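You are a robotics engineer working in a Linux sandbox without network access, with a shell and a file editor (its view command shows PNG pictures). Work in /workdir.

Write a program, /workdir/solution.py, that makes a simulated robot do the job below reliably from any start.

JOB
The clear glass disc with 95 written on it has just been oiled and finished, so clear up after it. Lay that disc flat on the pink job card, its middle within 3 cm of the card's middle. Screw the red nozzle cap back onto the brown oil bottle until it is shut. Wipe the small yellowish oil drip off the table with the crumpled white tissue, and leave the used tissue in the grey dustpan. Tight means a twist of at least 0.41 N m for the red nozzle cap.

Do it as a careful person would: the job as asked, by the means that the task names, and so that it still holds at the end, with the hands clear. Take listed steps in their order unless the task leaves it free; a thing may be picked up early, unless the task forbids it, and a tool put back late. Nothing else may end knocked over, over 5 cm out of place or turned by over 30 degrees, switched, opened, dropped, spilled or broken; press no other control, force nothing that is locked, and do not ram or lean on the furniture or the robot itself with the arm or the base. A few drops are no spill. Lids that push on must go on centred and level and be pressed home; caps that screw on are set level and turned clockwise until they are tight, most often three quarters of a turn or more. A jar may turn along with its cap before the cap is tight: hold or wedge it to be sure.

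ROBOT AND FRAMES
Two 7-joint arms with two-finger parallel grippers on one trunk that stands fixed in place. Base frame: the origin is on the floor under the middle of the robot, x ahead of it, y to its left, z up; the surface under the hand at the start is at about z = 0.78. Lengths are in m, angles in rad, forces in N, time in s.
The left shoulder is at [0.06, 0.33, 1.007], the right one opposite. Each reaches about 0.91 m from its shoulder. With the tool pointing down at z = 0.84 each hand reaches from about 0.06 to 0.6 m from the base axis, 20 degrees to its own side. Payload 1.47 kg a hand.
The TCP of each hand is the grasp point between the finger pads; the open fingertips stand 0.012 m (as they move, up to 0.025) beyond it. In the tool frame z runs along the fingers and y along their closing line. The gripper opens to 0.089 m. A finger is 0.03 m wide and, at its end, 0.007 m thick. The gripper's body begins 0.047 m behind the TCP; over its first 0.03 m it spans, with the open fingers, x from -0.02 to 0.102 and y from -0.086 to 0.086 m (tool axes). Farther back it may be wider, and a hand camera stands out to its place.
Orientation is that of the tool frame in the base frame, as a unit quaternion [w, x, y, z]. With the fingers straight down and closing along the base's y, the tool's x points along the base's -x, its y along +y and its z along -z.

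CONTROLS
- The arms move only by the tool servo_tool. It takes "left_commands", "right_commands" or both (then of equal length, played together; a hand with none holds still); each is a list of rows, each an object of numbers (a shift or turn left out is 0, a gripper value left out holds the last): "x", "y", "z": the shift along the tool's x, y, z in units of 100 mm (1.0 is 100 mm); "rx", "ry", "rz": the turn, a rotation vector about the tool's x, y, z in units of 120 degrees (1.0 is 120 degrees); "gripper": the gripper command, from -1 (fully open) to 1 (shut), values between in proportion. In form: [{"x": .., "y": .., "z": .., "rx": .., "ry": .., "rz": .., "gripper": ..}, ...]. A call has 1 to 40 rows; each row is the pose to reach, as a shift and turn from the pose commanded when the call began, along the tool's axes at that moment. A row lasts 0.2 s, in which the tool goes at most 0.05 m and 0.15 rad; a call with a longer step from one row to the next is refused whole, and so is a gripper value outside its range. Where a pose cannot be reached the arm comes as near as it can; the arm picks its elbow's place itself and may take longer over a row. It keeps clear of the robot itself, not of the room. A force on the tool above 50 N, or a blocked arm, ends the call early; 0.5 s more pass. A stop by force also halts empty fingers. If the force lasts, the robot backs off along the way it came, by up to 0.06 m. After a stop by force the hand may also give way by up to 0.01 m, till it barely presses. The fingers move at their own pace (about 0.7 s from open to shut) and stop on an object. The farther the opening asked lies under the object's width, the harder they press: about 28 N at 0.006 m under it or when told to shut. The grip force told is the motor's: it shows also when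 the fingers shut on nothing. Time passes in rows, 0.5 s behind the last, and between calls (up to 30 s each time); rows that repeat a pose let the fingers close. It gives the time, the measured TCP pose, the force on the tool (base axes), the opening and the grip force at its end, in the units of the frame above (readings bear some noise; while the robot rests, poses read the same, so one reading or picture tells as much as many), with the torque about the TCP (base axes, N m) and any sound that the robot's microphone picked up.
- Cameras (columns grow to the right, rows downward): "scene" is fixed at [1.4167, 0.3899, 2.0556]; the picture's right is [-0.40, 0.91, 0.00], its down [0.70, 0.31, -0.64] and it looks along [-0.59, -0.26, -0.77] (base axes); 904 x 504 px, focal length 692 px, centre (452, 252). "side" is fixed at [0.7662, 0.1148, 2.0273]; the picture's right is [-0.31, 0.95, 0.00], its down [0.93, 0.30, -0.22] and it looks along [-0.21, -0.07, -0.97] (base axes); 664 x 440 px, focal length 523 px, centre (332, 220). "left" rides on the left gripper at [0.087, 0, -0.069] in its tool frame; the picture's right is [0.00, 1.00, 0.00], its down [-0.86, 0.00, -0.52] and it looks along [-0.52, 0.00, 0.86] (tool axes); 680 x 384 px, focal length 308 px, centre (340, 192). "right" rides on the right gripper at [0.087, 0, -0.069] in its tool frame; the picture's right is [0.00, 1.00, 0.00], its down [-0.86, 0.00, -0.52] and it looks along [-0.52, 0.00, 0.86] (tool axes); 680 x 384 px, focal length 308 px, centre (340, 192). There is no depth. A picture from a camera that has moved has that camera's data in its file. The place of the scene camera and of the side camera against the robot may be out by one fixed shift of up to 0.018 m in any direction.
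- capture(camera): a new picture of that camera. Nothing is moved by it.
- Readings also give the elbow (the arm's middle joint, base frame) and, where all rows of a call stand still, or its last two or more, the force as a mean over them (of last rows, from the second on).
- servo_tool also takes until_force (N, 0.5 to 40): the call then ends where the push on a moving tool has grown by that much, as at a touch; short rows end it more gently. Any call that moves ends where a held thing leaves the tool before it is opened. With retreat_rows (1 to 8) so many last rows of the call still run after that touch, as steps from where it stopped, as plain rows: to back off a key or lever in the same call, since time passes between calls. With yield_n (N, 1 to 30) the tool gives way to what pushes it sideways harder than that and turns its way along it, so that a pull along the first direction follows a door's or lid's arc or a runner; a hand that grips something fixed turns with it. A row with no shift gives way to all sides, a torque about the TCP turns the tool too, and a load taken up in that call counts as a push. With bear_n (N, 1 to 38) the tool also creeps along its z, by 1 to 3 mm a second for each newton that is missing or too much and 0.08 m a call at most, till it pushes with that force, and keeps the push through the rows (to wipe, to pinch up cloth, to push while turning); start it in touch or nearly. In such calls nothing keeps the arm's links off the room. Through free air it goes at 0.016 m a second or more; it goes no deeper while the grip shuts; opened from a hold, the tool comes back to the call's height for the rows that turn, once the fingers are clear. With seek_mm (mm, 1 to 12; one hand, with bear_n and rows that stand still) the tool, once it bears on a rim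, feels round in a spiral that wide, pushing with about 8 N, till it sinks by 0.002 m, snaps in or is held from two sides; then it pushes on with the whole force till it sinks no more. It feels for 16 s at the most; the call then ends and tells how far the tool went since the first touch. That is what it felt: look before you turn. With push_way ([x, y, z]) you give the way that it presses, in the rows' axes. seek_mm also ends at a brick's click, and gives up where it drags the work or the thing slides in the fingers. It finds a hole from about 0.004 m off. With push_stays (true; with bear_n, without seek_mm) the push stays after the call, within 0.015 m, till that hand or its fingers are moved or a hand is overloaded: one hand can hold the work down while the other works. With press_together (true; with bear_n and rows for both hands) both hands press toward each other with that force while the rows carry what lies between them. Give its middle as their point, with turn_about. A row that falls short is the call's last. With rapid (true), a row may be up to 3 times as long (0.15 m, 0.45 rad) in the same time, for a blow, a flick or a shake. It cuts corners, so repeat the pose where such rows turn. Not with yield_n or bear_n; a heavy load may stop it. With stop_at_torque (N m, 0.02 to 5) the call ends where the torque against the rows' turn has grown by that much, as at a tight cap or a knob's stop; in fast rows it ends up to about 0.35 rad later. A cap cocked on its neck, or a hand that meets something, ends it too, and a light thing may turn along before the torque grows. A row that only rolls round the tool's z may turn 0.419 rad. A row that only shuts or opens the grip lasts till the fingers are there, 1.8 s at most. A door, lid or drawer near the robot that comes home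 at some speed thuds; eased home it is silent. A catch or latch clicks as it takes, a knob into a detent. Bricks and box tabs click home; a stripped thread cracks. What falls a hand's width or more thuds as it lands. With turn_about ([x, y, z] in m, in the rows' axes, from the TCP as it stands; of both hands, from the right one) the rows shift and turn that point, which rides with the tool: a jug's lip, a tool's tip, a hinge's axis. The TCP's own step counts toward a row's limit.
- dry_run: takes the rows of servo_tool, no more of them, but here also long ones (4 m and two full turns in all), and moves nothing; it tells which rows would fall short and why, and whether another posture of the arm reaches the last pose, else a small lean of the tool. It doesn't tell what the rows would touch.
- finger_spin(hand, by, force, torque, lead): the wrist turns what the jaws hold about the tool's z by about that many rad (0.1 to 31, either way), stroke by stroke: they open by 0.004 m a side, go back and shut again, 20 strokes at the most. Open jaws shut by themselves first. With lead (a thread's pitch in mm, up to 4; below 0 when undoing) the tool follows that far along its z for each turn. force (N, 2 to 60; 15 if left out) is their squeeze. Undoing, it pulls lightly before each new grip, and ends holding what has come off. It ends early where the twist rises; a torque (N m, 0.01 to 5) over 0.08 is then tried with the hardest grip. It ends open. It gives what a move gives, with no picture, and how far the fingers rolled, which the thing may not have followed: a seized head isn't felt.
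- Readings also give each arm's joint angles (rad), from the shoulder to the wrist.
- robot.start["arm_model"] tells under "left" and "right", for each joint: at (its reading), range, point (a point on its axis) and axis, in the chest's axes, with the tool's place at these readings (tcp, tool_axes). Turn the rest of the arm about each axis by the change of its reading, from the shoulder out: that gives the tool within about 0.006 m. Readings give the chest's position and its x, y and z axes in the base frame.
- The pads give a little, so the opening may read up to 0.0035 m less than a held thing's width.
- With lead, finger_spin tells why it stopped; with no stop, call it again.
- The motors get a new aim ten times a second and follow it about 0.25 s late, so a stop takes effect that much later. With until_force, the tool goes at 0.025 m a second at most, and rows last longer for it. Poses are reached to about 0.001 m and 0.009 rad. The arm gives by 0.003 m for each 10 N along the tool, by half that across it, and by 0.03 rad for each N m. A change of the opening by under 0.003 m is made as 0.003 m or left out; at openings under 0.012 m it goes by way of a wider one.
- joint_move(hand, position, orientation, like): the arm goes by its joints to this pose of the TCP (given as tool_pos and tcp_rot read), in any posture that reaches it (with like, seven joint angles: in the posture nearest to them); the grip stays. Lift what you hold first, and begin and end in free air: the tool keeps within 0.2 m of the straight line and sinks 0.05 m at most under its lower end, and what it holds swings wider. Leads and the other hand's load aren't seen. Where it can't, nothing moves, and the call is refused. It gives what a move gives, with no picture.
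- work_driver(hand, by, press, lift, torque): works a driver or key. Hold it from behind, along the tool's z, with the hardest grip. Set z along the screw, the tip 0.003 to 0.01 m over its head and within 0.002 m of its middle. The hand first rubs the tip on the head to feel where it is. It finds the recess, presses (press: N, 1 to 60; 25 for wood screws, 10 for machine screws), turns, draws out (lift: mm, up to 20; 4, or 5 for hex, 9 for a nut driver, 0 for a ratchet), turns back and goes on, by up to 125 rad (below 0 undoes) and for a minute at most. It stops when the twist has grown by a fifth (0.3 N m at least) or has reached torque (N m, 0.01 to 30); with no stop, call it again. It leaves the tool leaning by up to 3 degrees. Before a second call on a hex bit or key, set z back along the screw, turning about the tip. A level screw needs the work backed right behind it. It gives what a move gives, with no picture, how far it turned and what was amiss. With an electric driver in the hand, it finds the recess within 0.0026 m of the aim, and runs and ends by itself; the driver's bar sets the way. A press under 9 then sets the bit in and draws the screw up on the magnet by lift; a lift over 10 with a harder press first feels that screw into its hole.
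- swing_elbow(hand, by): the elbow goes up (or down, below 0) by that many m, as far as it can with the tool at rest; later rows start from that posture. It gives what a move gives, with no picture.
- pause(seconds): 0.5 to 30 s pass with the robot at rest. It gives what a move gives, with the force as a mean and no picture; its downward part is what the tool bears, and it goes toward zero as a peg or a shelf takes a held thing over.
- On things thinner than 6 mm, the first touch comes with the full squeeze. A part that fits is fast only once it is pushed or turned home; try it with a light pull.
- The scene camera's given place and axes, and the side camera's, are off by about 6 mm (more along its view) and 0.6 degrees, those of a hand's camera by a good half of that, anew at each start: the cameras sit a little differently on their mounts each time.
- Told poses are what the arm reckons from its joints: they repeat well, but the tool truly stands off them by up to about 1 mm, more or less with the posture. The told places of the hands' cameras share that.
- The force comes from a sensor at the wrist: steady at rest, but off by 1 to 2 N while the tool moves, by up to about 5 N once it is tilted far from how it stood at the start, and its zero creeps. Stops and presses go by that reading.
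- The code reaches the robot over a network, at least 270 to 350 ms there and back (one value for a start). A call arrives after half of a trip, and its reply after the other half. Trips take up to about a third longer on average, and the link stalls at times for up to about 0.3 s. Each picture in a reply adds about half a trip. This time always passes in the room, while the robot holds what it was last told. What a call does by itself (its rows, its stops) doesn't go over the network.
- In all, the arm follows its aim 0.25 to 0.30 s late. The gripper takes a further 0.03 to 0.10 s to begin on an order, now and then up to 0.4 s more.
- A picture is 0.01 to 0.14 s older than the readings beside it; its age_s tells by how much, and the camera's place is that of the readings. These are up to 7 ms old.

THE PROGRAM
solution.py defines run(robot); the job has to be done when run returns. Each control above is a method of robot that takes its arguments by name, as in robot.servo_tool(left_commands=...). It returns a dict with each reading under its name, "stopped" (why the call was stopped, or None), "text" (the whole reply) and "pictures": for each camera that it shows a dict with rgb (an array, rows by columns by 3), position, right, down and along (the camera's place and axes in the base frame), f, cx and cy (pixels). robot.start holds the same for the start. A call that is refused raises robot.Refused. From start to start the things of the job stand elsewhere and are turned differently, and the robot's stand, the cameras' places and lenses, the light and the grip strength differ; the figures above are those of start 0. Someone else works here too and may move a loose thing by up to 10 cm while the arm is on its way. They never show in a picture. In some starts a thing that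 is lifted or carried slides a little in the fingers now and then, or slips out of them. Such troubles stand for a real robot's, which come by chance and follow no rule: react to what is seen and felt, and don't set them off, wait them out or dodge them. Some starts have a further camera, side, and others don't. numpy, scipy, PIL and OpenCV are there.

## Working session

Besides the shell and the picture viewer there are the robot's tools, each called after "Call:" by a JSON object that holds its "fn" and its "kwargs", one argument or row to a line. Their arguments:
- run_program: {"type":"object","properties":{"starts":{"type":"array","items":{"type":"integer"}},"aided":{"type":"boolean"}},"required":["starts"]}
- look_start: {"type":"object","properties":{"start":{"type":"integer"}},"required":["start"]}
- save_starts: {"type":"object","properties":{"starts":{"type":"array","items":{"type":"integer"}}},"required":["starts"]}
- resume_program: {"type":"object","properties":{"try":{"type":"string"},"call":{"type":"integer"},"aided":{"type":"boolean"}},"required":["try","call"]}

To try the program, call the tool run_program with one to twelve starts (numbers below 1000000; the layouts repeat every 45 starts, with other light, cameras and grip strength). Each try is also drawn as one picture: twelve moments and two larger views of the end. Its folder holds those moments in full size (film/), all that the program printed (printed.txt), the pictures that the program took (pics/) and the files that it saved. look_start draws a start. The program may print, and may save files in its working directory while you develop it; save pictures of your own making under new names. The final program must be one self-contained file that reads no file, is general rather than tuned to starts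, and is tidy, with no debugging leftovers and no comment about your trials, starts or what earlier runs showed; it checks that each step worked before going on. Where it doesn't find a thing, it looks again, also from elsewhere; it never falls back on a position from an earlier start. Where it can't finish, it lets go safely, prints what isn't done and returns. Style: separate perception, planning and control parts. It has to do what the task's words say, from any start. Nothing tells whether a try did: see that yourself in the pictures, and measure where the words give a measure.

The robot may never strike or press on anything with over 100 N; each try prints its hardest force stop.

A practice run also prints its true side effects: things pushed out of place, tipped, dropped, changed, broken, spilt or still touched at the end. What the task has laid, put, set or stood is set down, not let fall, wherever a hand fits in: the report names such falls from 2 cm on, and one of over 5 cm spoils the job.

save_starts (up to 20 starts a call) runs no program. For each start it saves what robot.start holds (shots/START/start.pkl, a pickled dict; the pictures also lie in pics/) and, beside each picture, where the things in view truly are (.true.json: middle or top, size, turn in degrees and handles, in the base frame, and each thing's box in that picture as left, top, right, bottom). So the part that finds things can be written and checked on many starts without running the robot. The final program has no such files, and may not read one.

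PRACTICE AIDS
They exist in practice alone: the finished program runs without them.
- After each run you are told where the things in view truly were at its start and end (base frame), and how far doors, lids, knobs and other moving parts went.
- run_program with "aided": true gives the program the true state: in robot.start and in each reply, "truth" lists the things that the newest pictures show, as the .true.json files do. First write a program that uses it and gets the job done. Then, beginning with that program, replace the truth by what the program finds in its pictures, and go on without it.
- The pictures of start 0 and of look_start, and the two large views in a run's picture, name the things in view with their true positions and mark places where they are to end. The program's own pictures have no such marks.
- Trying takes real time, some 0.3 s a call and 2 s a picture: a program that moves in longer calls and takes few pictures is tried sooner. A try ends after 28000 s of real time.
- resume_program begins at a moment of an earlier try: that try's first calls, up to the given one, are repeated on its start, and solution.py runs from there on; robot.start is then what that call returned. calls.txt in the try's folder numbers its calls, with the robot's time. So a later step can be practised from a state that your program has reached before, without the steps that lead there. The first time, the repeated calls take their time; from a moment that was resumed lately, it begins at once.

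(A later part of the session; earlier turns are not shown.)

```bash
cd /workdir/dev; cat p1a.py p1b.py p1c.py
```

```text
# ======================================================================================
# Perception
# ======================================================================================

WORK_AREA = np.array([[0.12, -0.62], [1.16, 0.70]])     # the part of the table in reach


class Grid:
    """Square cells over a rectangle of the table; rows run along x."""

    def __init__(self, corners, cell):
        self.origin, self.cell = np.array(corners[0]), cell
        ticks = [np.arange(low, high, cell) for low, high in np.transpose(corners)]
        self.xy = np.stack(np.meshgrid(*ticks, indexing="ij"), -1)

    @classmethod
    def around(cls, xy, reach, cell):
        return cls([np.subtract(xy[:2], reach), np.add(xy[:2], reach)], cell)

    def place(self, index):
        return self.origin + np.asarray(index) * self.cell

    def peak(self, scores):
        return self.place(np.unravel_index(scores.argmax(), scores.shape))


def at_height(xy, height):
    xy = np.asarray(xy)
    return np.stack(np.broadcast_arrays(xy[..., 0], xy[..., 1], TABLE + height), -1)


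class Camera:
    """A pinhole camera in the base frame."""

    def __init__(self, position, axes, focal, centre):
        self.position, self.axes, self.focal, self.centre = position, axes, focal, centre

    def remounted(self, error):
        """The camera shifted and turned along its own axes."""
        return Camera(self.position + self.axes @ error[:3],
                      self.axes @ Rotation.from_rotvec(error[3:]).as_matrix(),
                      self.focal, self.centre)

    def project(self, points):
        seen = (points - self.position) @ self.axes
        return self.centre + self.focal * seen[..., :2] / np.maximum(seen[..., 2:], 1e-3)

    def rays(self, pixels):
        slope = (np.asarray(pixels) - self.centre) / self.focal
        rays = slope @ self.axes[:, :2].T + self.axes[:, 2]
        return rays / np.linalg.norm(rays, axis=-1, keepdims=True)

    def cast(self, pixels, height=0.0):
        """Where the pixels' rays meet a level plane at that height over the table."""
        rays = self.rays(pixels)
        length = (TABLE + height - self.position[2]) / np.minimum(rays[..., 2], -0.02)
        return self.position[:2] + length[..., None] * rays[..., :2]


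class View:
    """A picture with its camera.  Colours are given as multiples of the table's."""

    def __init__(self, picture, mount_error=np.zeros(6), hidden=()):
        self.told = Camera(np.array(picture["position"], float),
                           np.transpose([picture[axis] for axis in ("right", "down", "along")]),
                           picture["f"], np.array([picture["cx"], picture["cy"]]) - 0.5)
        self.camera = self.told.remounted(mount_error)
        rgb = np.asarray(picture["rgb"], np.float32)
        self.pixels = np.dstack(np.indices(rgb.shape[:2])[::-1])
        self.clear = np.ones(rgb.shape[:2], bool)
        for corners in hidden:
            self.clear &= ~self.silhouette(corners)
        ground = self.camera.cast(self.pixels)
        table = self.clear & (ground > WORK_AREA[0] + [0.12, 0.0]).all(2) & (ground < WORK_AREA[1]).all(2)
        table &= (np.ptp(rgb, axis=2) < 0.25 * rgb.max(2)) & (rgb.max(2) > 55)
        self.rgb = (rgb + 4) / (np.median(rgb[table] if table.sum() > 500 else rgb.reshape(-1, 3), 0) + 4)

    def silhouette(self, corners):
        """The pixels that a convex body with these corners covers."""
        pixels = np.clip(self.camera.project(corners), -3000, 3000).astype(np.int32).reshape(-1, 2)
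        return cv2.fillConvexPoly(np.zeros(self.clear.shape, np.uint8), cv2.convexHull(pixels), 1) > 0

    def sample(self, layer, points):
        """A layer of the picture at a 2-D array of points, and which of them are seen."""
        pixels = self.camera.project(points).astype(np.float32)
        seen = cv2.remap(self.clear.astype(np.float32), pixels, None, cv2.INTER_LINEAR) > 0.99
        return cv2.remap(layer, pixels, None, cv2.INTER_LINEAR, borderMode=cv2.BORDER_REPLICATE), seen

    @property
    def grey(self):
        return self.rgb.mean(2)


def blurred(image, sigma):
    return cv2.GaussianBlur(image, (0, 0), sigma)


def texture_matches(one, other, grid, half=14, search=10):
    """Pairs of pixels that show the same spot of the table's grain in two views."""
    grains, both = [], True
    for view in (one, other):
        grey, seen = view.sample(view.grey, at_height(grid.xy, 0.0))
        grains.append(np.clip(blurred(grey, 0.9) - blurred(grey, 4.0), -0.15, 0.15))
        both = both & seen & (distance(grid.xy, view.camera.position) < 0.45)
    reach = half + search
    usable = cv2.erode(both.astype(np.uint8), np.ones((2 * reach + 1,) * 2), borderValue=0)
    pairs = []
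    for i, j in np.argwhere(usable[::half, ::half]) * half:
        fit = cv2.matchTemplate(grains[1][i - reach:i + reach + 1, j - reach:j + reach + 1],
                                grains[0][i - half:i + half + 1, j - half:j + half + 1],
                                cv2.TM_CCOEFF_NORMED)
        a, b = np.unravel_index(fit.argmax(), fit.shape)
        if fit[a, b] > 0.45 and 0 < min(a, b) and max(a, b) < 2 * search:
            lines = np.array([fit[a - 1:a + 2, b], fit[a, b - 1:b + 2]])
            shift = [a, b] + 0.5 * (lines @ [1, 0, -1]) / (lines @ [1, -2, 1] - 1e-9) - search
            pairs.append([one.camera.project(at_height(grid.place([i, j]), 0.0)),
                          other.camera.project(at_height(grid.place([i, j] + shift), 0.0))])
    return np.reshape(pairs, (-1, 2, 2))


def find_mount_error(views):
    """How a hand's camera really sits: so that its views of the table agree."""
    grid = Grid(WORK_AREA + [[0.10, 0.0], [0.0, 0.0]], 0.0015)
    matches = [(one.told, other.told, texture_matches(one, other, grid))
               for one, other in combinations(views, 2)]
    usual = np.array([0.004] * 3 + [0.006] * 3)

    def misfit(error):
        gaps = [one.remounted(error * usual).cast(pairs[:, 0])
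                - other.remounted(error * usual).cast(pairs[:, 1]) for one, other, pairs in matches]
        return np.concatenate([np.concatenate(gaps).ravel() / 0.0007, error])

    rough = least_squares(misfit, np.zeros(6), loss="soft_l1").x
    return least_squares(misfit, rough, loss="cauchy").x * usual


# Corners, in tool axes, of a block that covers a tissue held in the fingers.
TISSUE_BLOCK = np.array([(x, y, z) for x in (-0.03, 0.022) for y in (-0.034, 0.034) for z in (0, 0.042)])


def finger_blocks(opening):
    """Corners, in tool axes, of convex blocks that cover the fingers and their linkage."""
    gap, tip = opening / 2, fingertip_reach(opening)
    slices = [(0.019, gap - 0.003, gap + 0.011, tip + 0.004),
              (0.021, gap - 0.003, gap + 0.022, tip - 0.045),
              (0.024, gap - 0.012, gap + 0.042, tip - 0.070)]
    return [np.array([(x * width, side * y, z) for width, *span, z in slices[i:i + 2]
                      for y in span for x in (-1, 1)]) for side in (-1, 1) for i in (0, 1)]


class Sighting:
    """Where a thing was seen, (x, y) or (x, y, yaw), how well it matched and how much showed."""

    def __init__(self, place, match, shown=1.0):
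        self.place, self.match, self.shown = np.asarray(place, float), match, shown


def ramp(values, zero, one):
    return np.clip((values - zero) / (one - zero), 0.0, 1.0)


def blobs(mask, smallest, gap=3):
    """The indices of each connected part of a mask, small gaps closed."""
    closed = cv2.morphologyEx(mask.astype(np.uint8), cv2.MORPH_CLOSE, np.ones((gap, gap)))
    count, labels, stats, _ = cv2.connectedComponentsWithStats(closed)
    return [np.argwhere(labels == i) for i in range(1, count) if stats[i, cv2.CC_STAT_AREA] >= smallest]


def in_work_area(xy):
    return ((xy > WORK_AREA[0]) & (xy < WORK_AREA[1])).all(-1)


def fit_shape(likeness, gap, start, softness):
    """Fits a shape, given by the points' signed distance from it, to their likeness (0 to 1)."""
    def cover(place, soft):
        return 0.5 - 0.5 * np.tanh(gap(place) / soft)

    place = np.array(start, float)
    for soft in (3 * softness, softness):
        place = least_squares(lambda p: cover(p, soft) - likeness, place, max_nfev=20,
                              x_scale=[0.01, 0.01, 0.1][:len(place)], ftol=1e-4).x
    inside = cover(place, softness)
    near = gap(place) < 0.008
    overlap = np.minimum(inside, likeness)[near].sum() / (np.maximum(inside, likeness)[near].sum() + 1)
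    return Sighting(place, overlap)


def rectangle_gap(xy, place, size):
    offset, along = xy - place[:2], direction(place[2])
    local = np.stack([offset @ along, offset @ [-along[1], along[0]]], -1)
    return (np.abs(local) - np.divide(size, 2)).max(-1)


def sight_card(view):
    red, green, blue = np.moveaxis(view.rgb, 2, 0)
    pink = ramp((red + blue) / green, 2.12, 2.28) * ramp(blue / green, 1.02, 1.08) * ramp(red, 0.65, 0.85)
    for blob in blobs((pink > 0.5) & view.clear, 300, gap=7):
        spots = view.camera.cast(blob[:, ::-1], 0.002)
        middle, sides, angle = cv2.minAreaRect(spots.astype(np.float32))
        if not (0.05 < max(sides) < 0.15 and in_work_area(np.array(middle))):
            continue
        grid = Grid.around(middle, 0.13, 0.002)
        likeness, seen = view.sample(pink, at_height(grid.xy, 0.002))
        likeness = cv2.morphologyEx(likeness, cv2.MORPH_CLOSE, np.ones((7, 7)))
        fits = [fit_shape(likeness[seen], lambda p: rectangle_gap(grid.xy[seen], p, CARD_SIZE),
                          [*middle, np.radians(angle + turn)], 0.0015) for turn in (0, 90)]
        fit = max(fits, key=lambda each: each.match)
        shown = seen[rectangle_gap(grid.xy, fit.place, CARD_SIZE) < 0.004].mean()
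        if fit.match > 0.8 and shown > 0.65:
            yield Sighting(fit.place, fit.match, shown)


def sight_disc(view):
    """Clear glass shows by its bright rim; width and writing tell this disc from the others."""
    red, green, _ = np.moveaxis(blurred(view.rgb, 0.7), 2, 0)
    glint = np.log(green ** 2.5 / red ** 1.5)
    glint -= blurred(glint, 3.0)
    grid = Grid(WORK_AREA, 0.0015)
    ridges, seen = view.sample(np.clip(glint / 0.08, -1, 1), at_height(grid.xy, DISC_THICKNESS))
    seen &= distance(grid.xy, view.camera.position) < 0.42
    offsets = Grid.around([0, 0], 36.5 * grid.cell, grid.cell).xy + grid.cell / 2
    ring = (np.abs(np.linalg.norm(offsets, axis=2) - DISC_RADIUS) < 0.0009).astype(np.float32)
    scores = cv2.filter2D(ridges * seen, -1, ring / ring.sum(), borderType=cv2.BORDER_CONSTANT)
    spokes = direction(np.linspace(0, 2 * np.pi, 90, endpoint=False))
    radii = DISC_RADIUS + np.arange(-0.005, 0.006, 0.0002)
    for _ in range(3):
        middle = grid.peak(scores)
        scores[distance(grid.xy, middle) < 0.03] = 0
        along_spokes = at_height(middle + spokes[:, None] * radii[:, None], DISC_THICKNESS)
        profiles, seen = view.sample(glint, along_spokes)
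        seen = seen.all(1)
        if seen.mean() < 0.45:
            continue
        rim = (middle + spokes * radii[profiles.argmax(1), None])[seen]
        fit = least_squares(lambda xy: distance(rim, xy) - DISC_RADIUS, middle,
                            loss="cauchy", f_scale=0.0005)
        on_rim = (np.abs(fit.fun) < 0.0012).mean()
        face = at_height(Grid.around(fit.x, 0.02, 0.001).xy, DISC_THICKNESS)
        writing = np.percentile(view.sample(glint, face)[0], 96)
        grey, open_to_view = view.sample(view.grey, face)
        if on_rim > 0.6 and writing > 0.09 and (open_to_view & (grey > 0.5)).mean() > 0.5:
            yield Sighting(fit.x, on_rim, seen.mean())


def rings(xy, radii, heights):
    """Points round an upright axis, one ring for each radius and height."""
    circle = direction(np.linspace(0, 2 * np.pi, 16, endpoint=False))
    return at_height(xy[:2] + np.reshape(radii, (-1, 1, 1)) * circle, np.reshape(heights, (-1, 1)))


def pixels_within(view, likeness, corners):
    """Some thousand telling pixels, as (column, row), in a body's silhouette, and their likeness."""
    rows, columns = np.nonzero(view.silhouette(corners) & view.clear & np.isfinite(likeness))
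    some = slice(None, None, len(rows) // 5000 + 1)
    return np.column_stack([columns, rows])[some], likeness[rows, columns][some]


def fit_upright(view, likeness, outline, start):
    """Fits the outline of a round thing that stands on the table."""
    radii, heights = np.transpose(outline)
    levels = np.union1d(heights, np.arange(0, heights[-1], 0.004))
    radii = np.interp(levels, heights, radii)
    pixels, values = pixels_within(view, likeness, rings(start, radii + 0.014, levels))
    if len(pixels) < 100:
        return Sighting(start, 0.0)
    crossings = view.camera.cast(pixels[None], levels[:, None])
    fit = fit_shape(values, lambda xy: (distance(crossings, xy) - radii[:, None]).min(0),
                    start[:2], 0.0007)
    _, seen = view.sample(likeness, rings(fit.place, radii, levels))
    return Sighting(fit.place, fit.match, seen.mean())


def fallen_cap_spheres():
    """Spheres (x, y, height, radius) that fill a cap which lies with its nozzle along x."""
    circle = direction(np.linspace(0, 2 * np.pi, 14, endpoint=False))
    skirt = [(along, *(0.0125 * spoke), 0.0042) for along in (-0.004, 0.004) for spoke in circle]
    nozzle = [(0.0, 0, 0, 0.009), (0.008, 0, 0, 0.008), (0.016, 0, 0, 0.0047), (0.021, 0, 0, 0.004),
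              (0.026, 0, 0, 0.0035), (0.03, 0, 0, 0.003), (0.034, 0, 0, 0.0026)]
    spheres = np.array(skirt + nozzle)
    centres = Rotation.from_rotvec([0, FALLEN_DIP, 0]).apply(spheres[:, :3]) + [0, 0, FALLEN_HEIGHT]
    return np.column_stack([centres, spheres[:, 3]])


def fit_fallen_cap(view, likeness, start):
    """Fits a cap that lies on its side: the middle of its skirt, and where its nozzle points."""
    spheres = fallen_cap_spheres()
    likeness = cv2.morphologyEx(np.nan_to_num(likeness), cv2.MORPH_CLOSE, np.ones((5, 5)))
    pixels, values = pixels_within(view, likeness, rings(start, [0.04, 0.04], [0.0, 0.035]))
    rays = view.camera.rays(pixels)

    def gap(place):
        centres = placed(spheres[:, :3], place) - view.camera.position
        aside = np.sqrt(np.maximum((centres ** 2).sum(1) - (rays @ centres.T) ** 2, 0.0))
        return (aside - spheres[:, 3]).min(1)

    fit = max((fit_shape(values, gap, [*(start - 0.006 * direction(yaw)), yaw], 0.0007)
               for yaw in np.arange(10) * np.pi / 5), key=lambda each: each.match)
    _, seen = view.sample(likeness, placed(spheres[None, :, :3], fit.place))
    return Sighting(fit.place, fit.match, seen.mean())


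def cap_likeness(view):
    """How much each pixel looks like the red cap; nan where glare hides its colour."""
    red, green, blue = np.moveaxis(view.rgb, 2, 0)
    likeness = ramp(red / green, 1.1, 1.6) * ramp(green / blue, 1.4, 1.25) * ramp(green, 0.95, 0.75)
    glare = (green > 0.7) & (red > 1.05 * green) & (red < 1.3 * green)
    glare = cv2.morphologyEx(glare.astype(np.uint8), cv2.MORPH_OPEN, np.ones((3, 3)))
    return np.where(glare, np.nan, likeness)


def rough_places(view, mask, outline):
    """The places of those patches of a mask that are about as large as a round thing."""
    radius, height = np.max(outline, axis=0)
    for blob in blobs(mask & view.clear, 60, gap=7):
        middle = view.camera.cast(blob.mean(0)[::-1], 0.45 * height)
        away = np.linalg.norm(at_height(middle, 0.45 * height) - view.camera.position)
        area = len(blob) * (away / view.camera.focal) ** 2
        if in_work_area(middle) and 0.2 < area / (np.pi * radius ** 2) < 5:
            yield middle


def sight_cap(view):
    red, green, blue = np.moveaxis(view.rgb, 2, 0)
    mask, likeness = (red > 1.7 * green) & (green < 1.22 * blue) & (green < 0.62), cap_likeness(view)
    for start in rough_places(view, mask, CAP_OUTLINE):
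        fit = fit_upright(view, likeness, CAP_OUTLINE, start)
        if fit.match > 0.72 and fit.shown > 0.55:
            yield fit
        elif fit.match > 0.45 and fit.shown > 0.9:
            fallen = fit_fallen_cap(view, likeness, start)
            if fallen.match > 0.8 and fallen.shown > 0.95:
                yield Sighting(fallen.place[:2], fit.match)


def fallen_cap_place(view, near):
    """Seen from straight above: (x, y, yaw) of a cap that lies on its side; None if it stands."""
    likeness = cap_likeness(view)
    upright, fallen = fit_upright(view, likeness, CAP_OUTLINE, near), fit_fallen_cap(view, likeness, near)
    log('up %.2f fallen %.2f' % (upright.match, fallen.match), fallen.place)  # DEV
    return fallen.place if fallen.match > max(upright.match + 0.02, 0.75) else None


def sight_bottle(view):
    red, green, blue = np.moveaxis(view.rgb, 2, 0)
    mask = (red > 1.15 * green) & (green > 1.12 * blue) & (blue < 0.5)
    for start in rough_places(view, mask, BOTTLE_OUTLINE):
        fit = fit_upright(view, ramp(blue, 0.76, 0.46), BOTTLE_OUTLINE, start)
        if fit.match > 0.72 and fit.shown > 0.55:
            yield fit


def cap_foot_height(view, axis, heading):
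    """Seen from the side: how high a cap over that axis stands, judged by its nozzle's shoulder.

    None if no cap shows there.
    """
    step = 0.0004
    heights, across = np.arange(0.1, 0.14, step), np.arange(-0.02, 0.02, step)
    plane = at_height(axis + across[:, None] * direction(heading + np.pi / 2), heights[:, None])
    red, green, blue = np.moveaxis(view.sample(blurred(view.rgb, 1.0), plane)[0], 2, 0)
    widths = step * (ramp(red / green, 1.15, 1.5) * ramp(green / blue, 1.45, 1.25)).sum(1)
    wide = ramp(widths, 0.012, 0.016)
    if step * wide.sum() < 0.005:
        return None
    return heights[0] + step * np.maximum.accumulate(wide[::-1]).sum() - CAP_SHOULDER


def creases(white):
    """How steeply a picture varies in its flattest direction: high only where it is crumpled."""
    down, across = np.gradient(blurred(np.log(np.maximum(white, 0.5)), 1.0))
    a, b, c = (blurred(product, 5.0) for product in (down * down, down * across, across * across))
    return np.sqrt(np.maximum((a + c) / 2 - np.hypot((a - c) / 2, b), 0.0))


def sight_wad(view, height, narrowest, contrast):
    """A compact, crumpled thing on plain ground, paler than it by that contrast."""
    grid = Grid(WORK_AREA, 0.0015)
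    white, seen = view.sample(view.rgb.min(2), at_height(grid.xy, height))
    seen &= distance(grid.xy, view.camera.position) < 0.45
    for blob in blobs((creases(white) > 0.034) & seen, 400):
        wad = np.zeros(white.shape, np.uint8)
        wad[tuple(blob.T)] = 1
        _, sides, _ = cv2.minAreaRect(grid.place(blob).astype(np.float32))
        border = cv2.dilate(wad, np.ones((9, 9))) > cv2.dilate(wad, np.ones((3, 3)))
        compact = len(blob) * grid.cell ** 2 > 0.66 * np.prod(sides)
        if compact and narrowest < min(sides) and 0.04 < max(sides) < 0.1 and seen[border].mean() > 0.8:
            ground = np.median(white[border])
            inner = white[cv2.erode(wad, np.ones((7, 7))) > 0] / ground
            folds, middling, crests = np.percentile(inner, [10, 50, 85])
            if ground > 0.62 and folds > 0.58 and middling > 0.95 and crests > contrast:
                paleness = ramp(white[tuple(blob.T)] / ground, 1.1, contrast)
                yield Sighting(grid.place(np.average(blob, 0, paleness)), ramp(paleness.sum(), 0, 2000))


def sight_tissue(view):
    return sight_wad(view, height=0.016, narrowest=0.055, contrast=1.6)


def sight_used_tissue(view):
    return sight_wad(view, height=0.012, narrowest=0.03, contrast=1.19)


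def oil_map(view, grid):
    """How much yellower each cell is than the table around it, and where that can be told."""
    rgb, seen = view.sample(view.rgb, at_height(grid.xy, 0.0))
    red, green, blue = np.moveaxis(blurred(rgb, 0.002 / grid.cell), 2, 0)
    plain = seen & (red < 1.2 * green) & (red > 0.85 * green) & (green > 0.5) & (green < 1.35)
    plain = cv2.erode(plain.astype(np.uint8), np.ones((5, 5))).astype(np.float32)
    yellow = np.log(green / blue)
    ground = plain * (yellow < 0.06)
    around = blurred(yellow * ground, 0.03 / grid.cell) / (blurred(ground, 0.03 / grid.cell) + 1e-3)
    return (yellow - around) * plain, plain > 0


def sight_drip(view):
    grid = Grid(WORK_AREA, 0.002)
    oil, plain = oil_map(view, grid)
    plain &= distance(grid.xy, view.camera.position) < 0.42
    for blob in blobs((oil > 0.06) & plain, 50):
        middle, sides, _ = cv2.minAreaRect(grid.place(blob).astype(np.float32))
        around = distance(grid.xy, middle) < max(sides) / 2 + 0.006
        if max(sides) < 0.08 and plain[around].mean() > 0.9:
            yield Sighting(middle, ramp(oil[tuple(blob.T)].mean(), 0.0, 0.3) * ramp(len(blob), 0, 200))


def merged(views, layers, grid, height):
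    """The mean, over the views that see each cell, of a layer of each; and where any does."""
    samples = [view.sample(layer, at_height(grid.xy, height)) for view, layer in zip(views, layers)]
    weights = [seen * (distance(grid.xy, view.camera.position) < 0.5) for view, (_, seen) in zip(views, samples)]
    total = sum(value * weight for (value, _), weight in zip(samples, weights))
    return (total / np.maximum(sum(weights), 1)).astype(np.float32), sum(weights) > 0


def find_dark_bar(grid, dark, size):
    """How well, and where as (x, y, yaw), a rectangle of that size stands out in a dark layer."""
    offsets = Grid.around([0, 0], 38.5 * grid.cell, grid.cell).xy + grid.cell / 2
    found = []
    for yaw in np.radians(np.arange(0, 180, 5)):
        gap = rectangle_gap(offsets, np.array([0, 0, yaw]), size)
        inside, margin = gap < 0, (gap > 0) & (gap < 0.02)
        kernel = inside / inside.sum() - 1.5 * margin / margin.sum()
        scores = cv2.filter2D(dark, -1, kernel, borderType=cv2.BORDER_CONSTANT)
        found.append((scores.max(), [*grid.peak(scores), yaw]))
    return max(found)


def sight_pan(views):
    """The dustpan shows by its long dark lip with a smooth grey floor on one side of it."""
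    grid = Grid(WORK_AREA + [[0.13, 0.0], [0.05, 0.0]], 0.004)
    lip = (PAN_LIP - PAN_FRONT, 2 * PAN_HALF_WIDTH)
    dark, seen = merged(views, [ramp(view.grey, 0.78, 0.58) for view in views], grid, 0.003)
    score, start = find_dark_bar(grid, dark * seen, lip)
    if score < 0.3:
        return
    near = seen & (distance(grid.xy, start) < 0.16)
    fit = fit_shape(dark[near], lambda p: rectangle_gap(grid.xy[near], p, lip), start, 0.002)
    grains = [np.abs(blurred(view.grey, 0.8) / blurred(view.grey, 2.0) - 1) for view in views]
    grain, _ = merged(views, grains, grid, 0.003)
    grey, _ = merged(views, [view.grey for view in views], grid, 0.003)
    like_floor = (grain < 0.5 * np.median(grain[seen])) & (grey > 0.7) & (grey < 1.4)
    sides = []
    for yaw in (fit.place[2], fit.place[2] + np.pi):
        strip = np.array([*(fit.place[:2] - 0.055 * direction(yaw)), yaw])
        strip = seen & (rectangle_gap(grid.xy, strip, (0.044, 0.17)) < 0)
        sides.append((like_floor[strip].sum() / (strip.sum() + 10), yaw))
    (outside, _), (inside, yaw) = sorted(sides)
    place = np.array([*(fit.place[:2] - (PAN_LIP + PAN_FRONT) / 2 * direction(yaw)), yaw])
    shown = seen[rectangle_gap(grid.xy, place, (2 * PAN_LIP, 2 * PAN_HALF_WIDTH)) < 0].mean()
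    if DEBUG: print('pan %.2f %.2f in %.2f out %.2f shown %.2f' % (score, fit.match, inside, outside, shown), place)  # DEV
    if fit.match > 0.6 and inside > max(outside + 0.25, 0.5) and shown > 0.7:
        yield Sighting(place, fit.match, shown)


def oil_left(view, site):
    """The area (m^2) that is still oily around a place, and its middle; None if it is hidden."""
    grid = Grid.around(site, 0.12, 0.002)
    oil, plain = oil_map(view, grid)
    if plain[distance(grid.xy, site) < 0.028].mean() < 0.85:
        return None
    spots = grid.xy[(oil > 0.045) & (distance(grid.xy, site) < 0.05)]
    return len(spots) * grid.cell ** 2, spots.mean(0) if len(spots) else site


def find_clutter(views):
    """Spots where every view shows something darker, brighter or more coloured than the table."""
    grid = Grid(WORK_AREA + [[0.14, 0.0], [0.0, 0.0]], 0.012)
    odd = [(view.grey < 0.5) | (view.grey > 1.7) | (np.ptp(view.rgb, axis=2) > 0.45 * view.rgb.max(2))
           for view in views]
    share, seen = merged(views, [blurred(each.astype(np.float32), 2.0) for each in odd], grid, 0.01)
    return grid.xy[seen & (share > 0.6)]


class Scene:
    """Which things of the job lie on the table, where they were last seen, and what else is there."""

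    SIGHTERS = {"disc": sight_disc, "card": sight_card, "cap": sight_cap, "bottle": sight_bottle,
                "tissue": sight_tissue, "used tissue": sight_used_tissue, "drip": sight_drip}
    # The middle of a shapeless thing seems to lie elsewhere from another side.
    VAGUENESS = {"tissue": 0.025, "used tissue": 0.025, "drip": 0.025, "pan": 0.025}

    def __init__(self):
        self.lying = {"disc", "card", "cap", "bottle", "tissue", "drip"}
        self.places = {}
        self.clutter = np.empty((0, 2))

    def __getitem__(self, name):
        if name not in self.places:
            raise Setback(f"the {name} has not been found")
        return self.places[name]

    def remove(self, name):
        self.lying.discard(name)
        self.places.pop(name, None)

    def add(self, name, place):
        self.lying.add(name)
        self.places[name] = np.array(place[:2])

    def is_credible(self, name, sighting):
        """Things are not moved far; and in a part of the dustpan its back can pass for its lip."""
        if name not in self.places:
            return name != "pan" or sighting.shown > 0.92
        if name == "pan" and abs(wrap(sighting.place[2] - self[name][2])) > np.pi / 3:
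            return False
        return distance(sighting.place, self[name]) < 0.15

    def update(self, views, *wanted):
        """Looks for what is wanted and all that lies about; gives what showed and what has moved."""
        seen, moved = set(), set()
        for name in self.lying.union(wanted):
            last = self.places.get(name)
            sightings = sight_pan(views) if name == "pan" else (
                each for view in views for each in self.SIGHTERS[name](view))
            sightings = [each for each in sightings if self.is_credible(name, each)]
            if sightings:
                self.places[name] = max(sightings, key=lambda each: each.match * each.shown).place
                seen.add(name)
                if last is None or distance(self[name], last) > self.VAGUENESS.get(name, 0.012):
                    moved.add(name)
                    if last is not None: log('moved', name, last[:2], self[name][:2])  # DEV
        return seen, moved

    def note_clutter(self, views):
        """Maps what else lies about, the things of the job left out of the views."""
        sizes = {"cap": (0.026, 0.05), "bottle": (0.036, 0.115), "tissue": (0.045, 0.035),
                 "disc": (0.055, 0.005)}
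        for view, name in product(views, sizes.keys() & self.places.keys()):
            radius, height = sizes[name]
            view.clear &= ~view.silhouette(rings(self[name], [radius, radius], [0.0, height]))
        spots = find_clutter(views)
        for name, size in {"card": CARD_SIZE, "pan": (2 * PAN_LIP, 2 * PAN_HALF_WIDTH)}.items():
            if name in self.places:
                spots = spots[rectangle_gap(spots, self[name], size) > 0.015]
        self.clutter = spots
```

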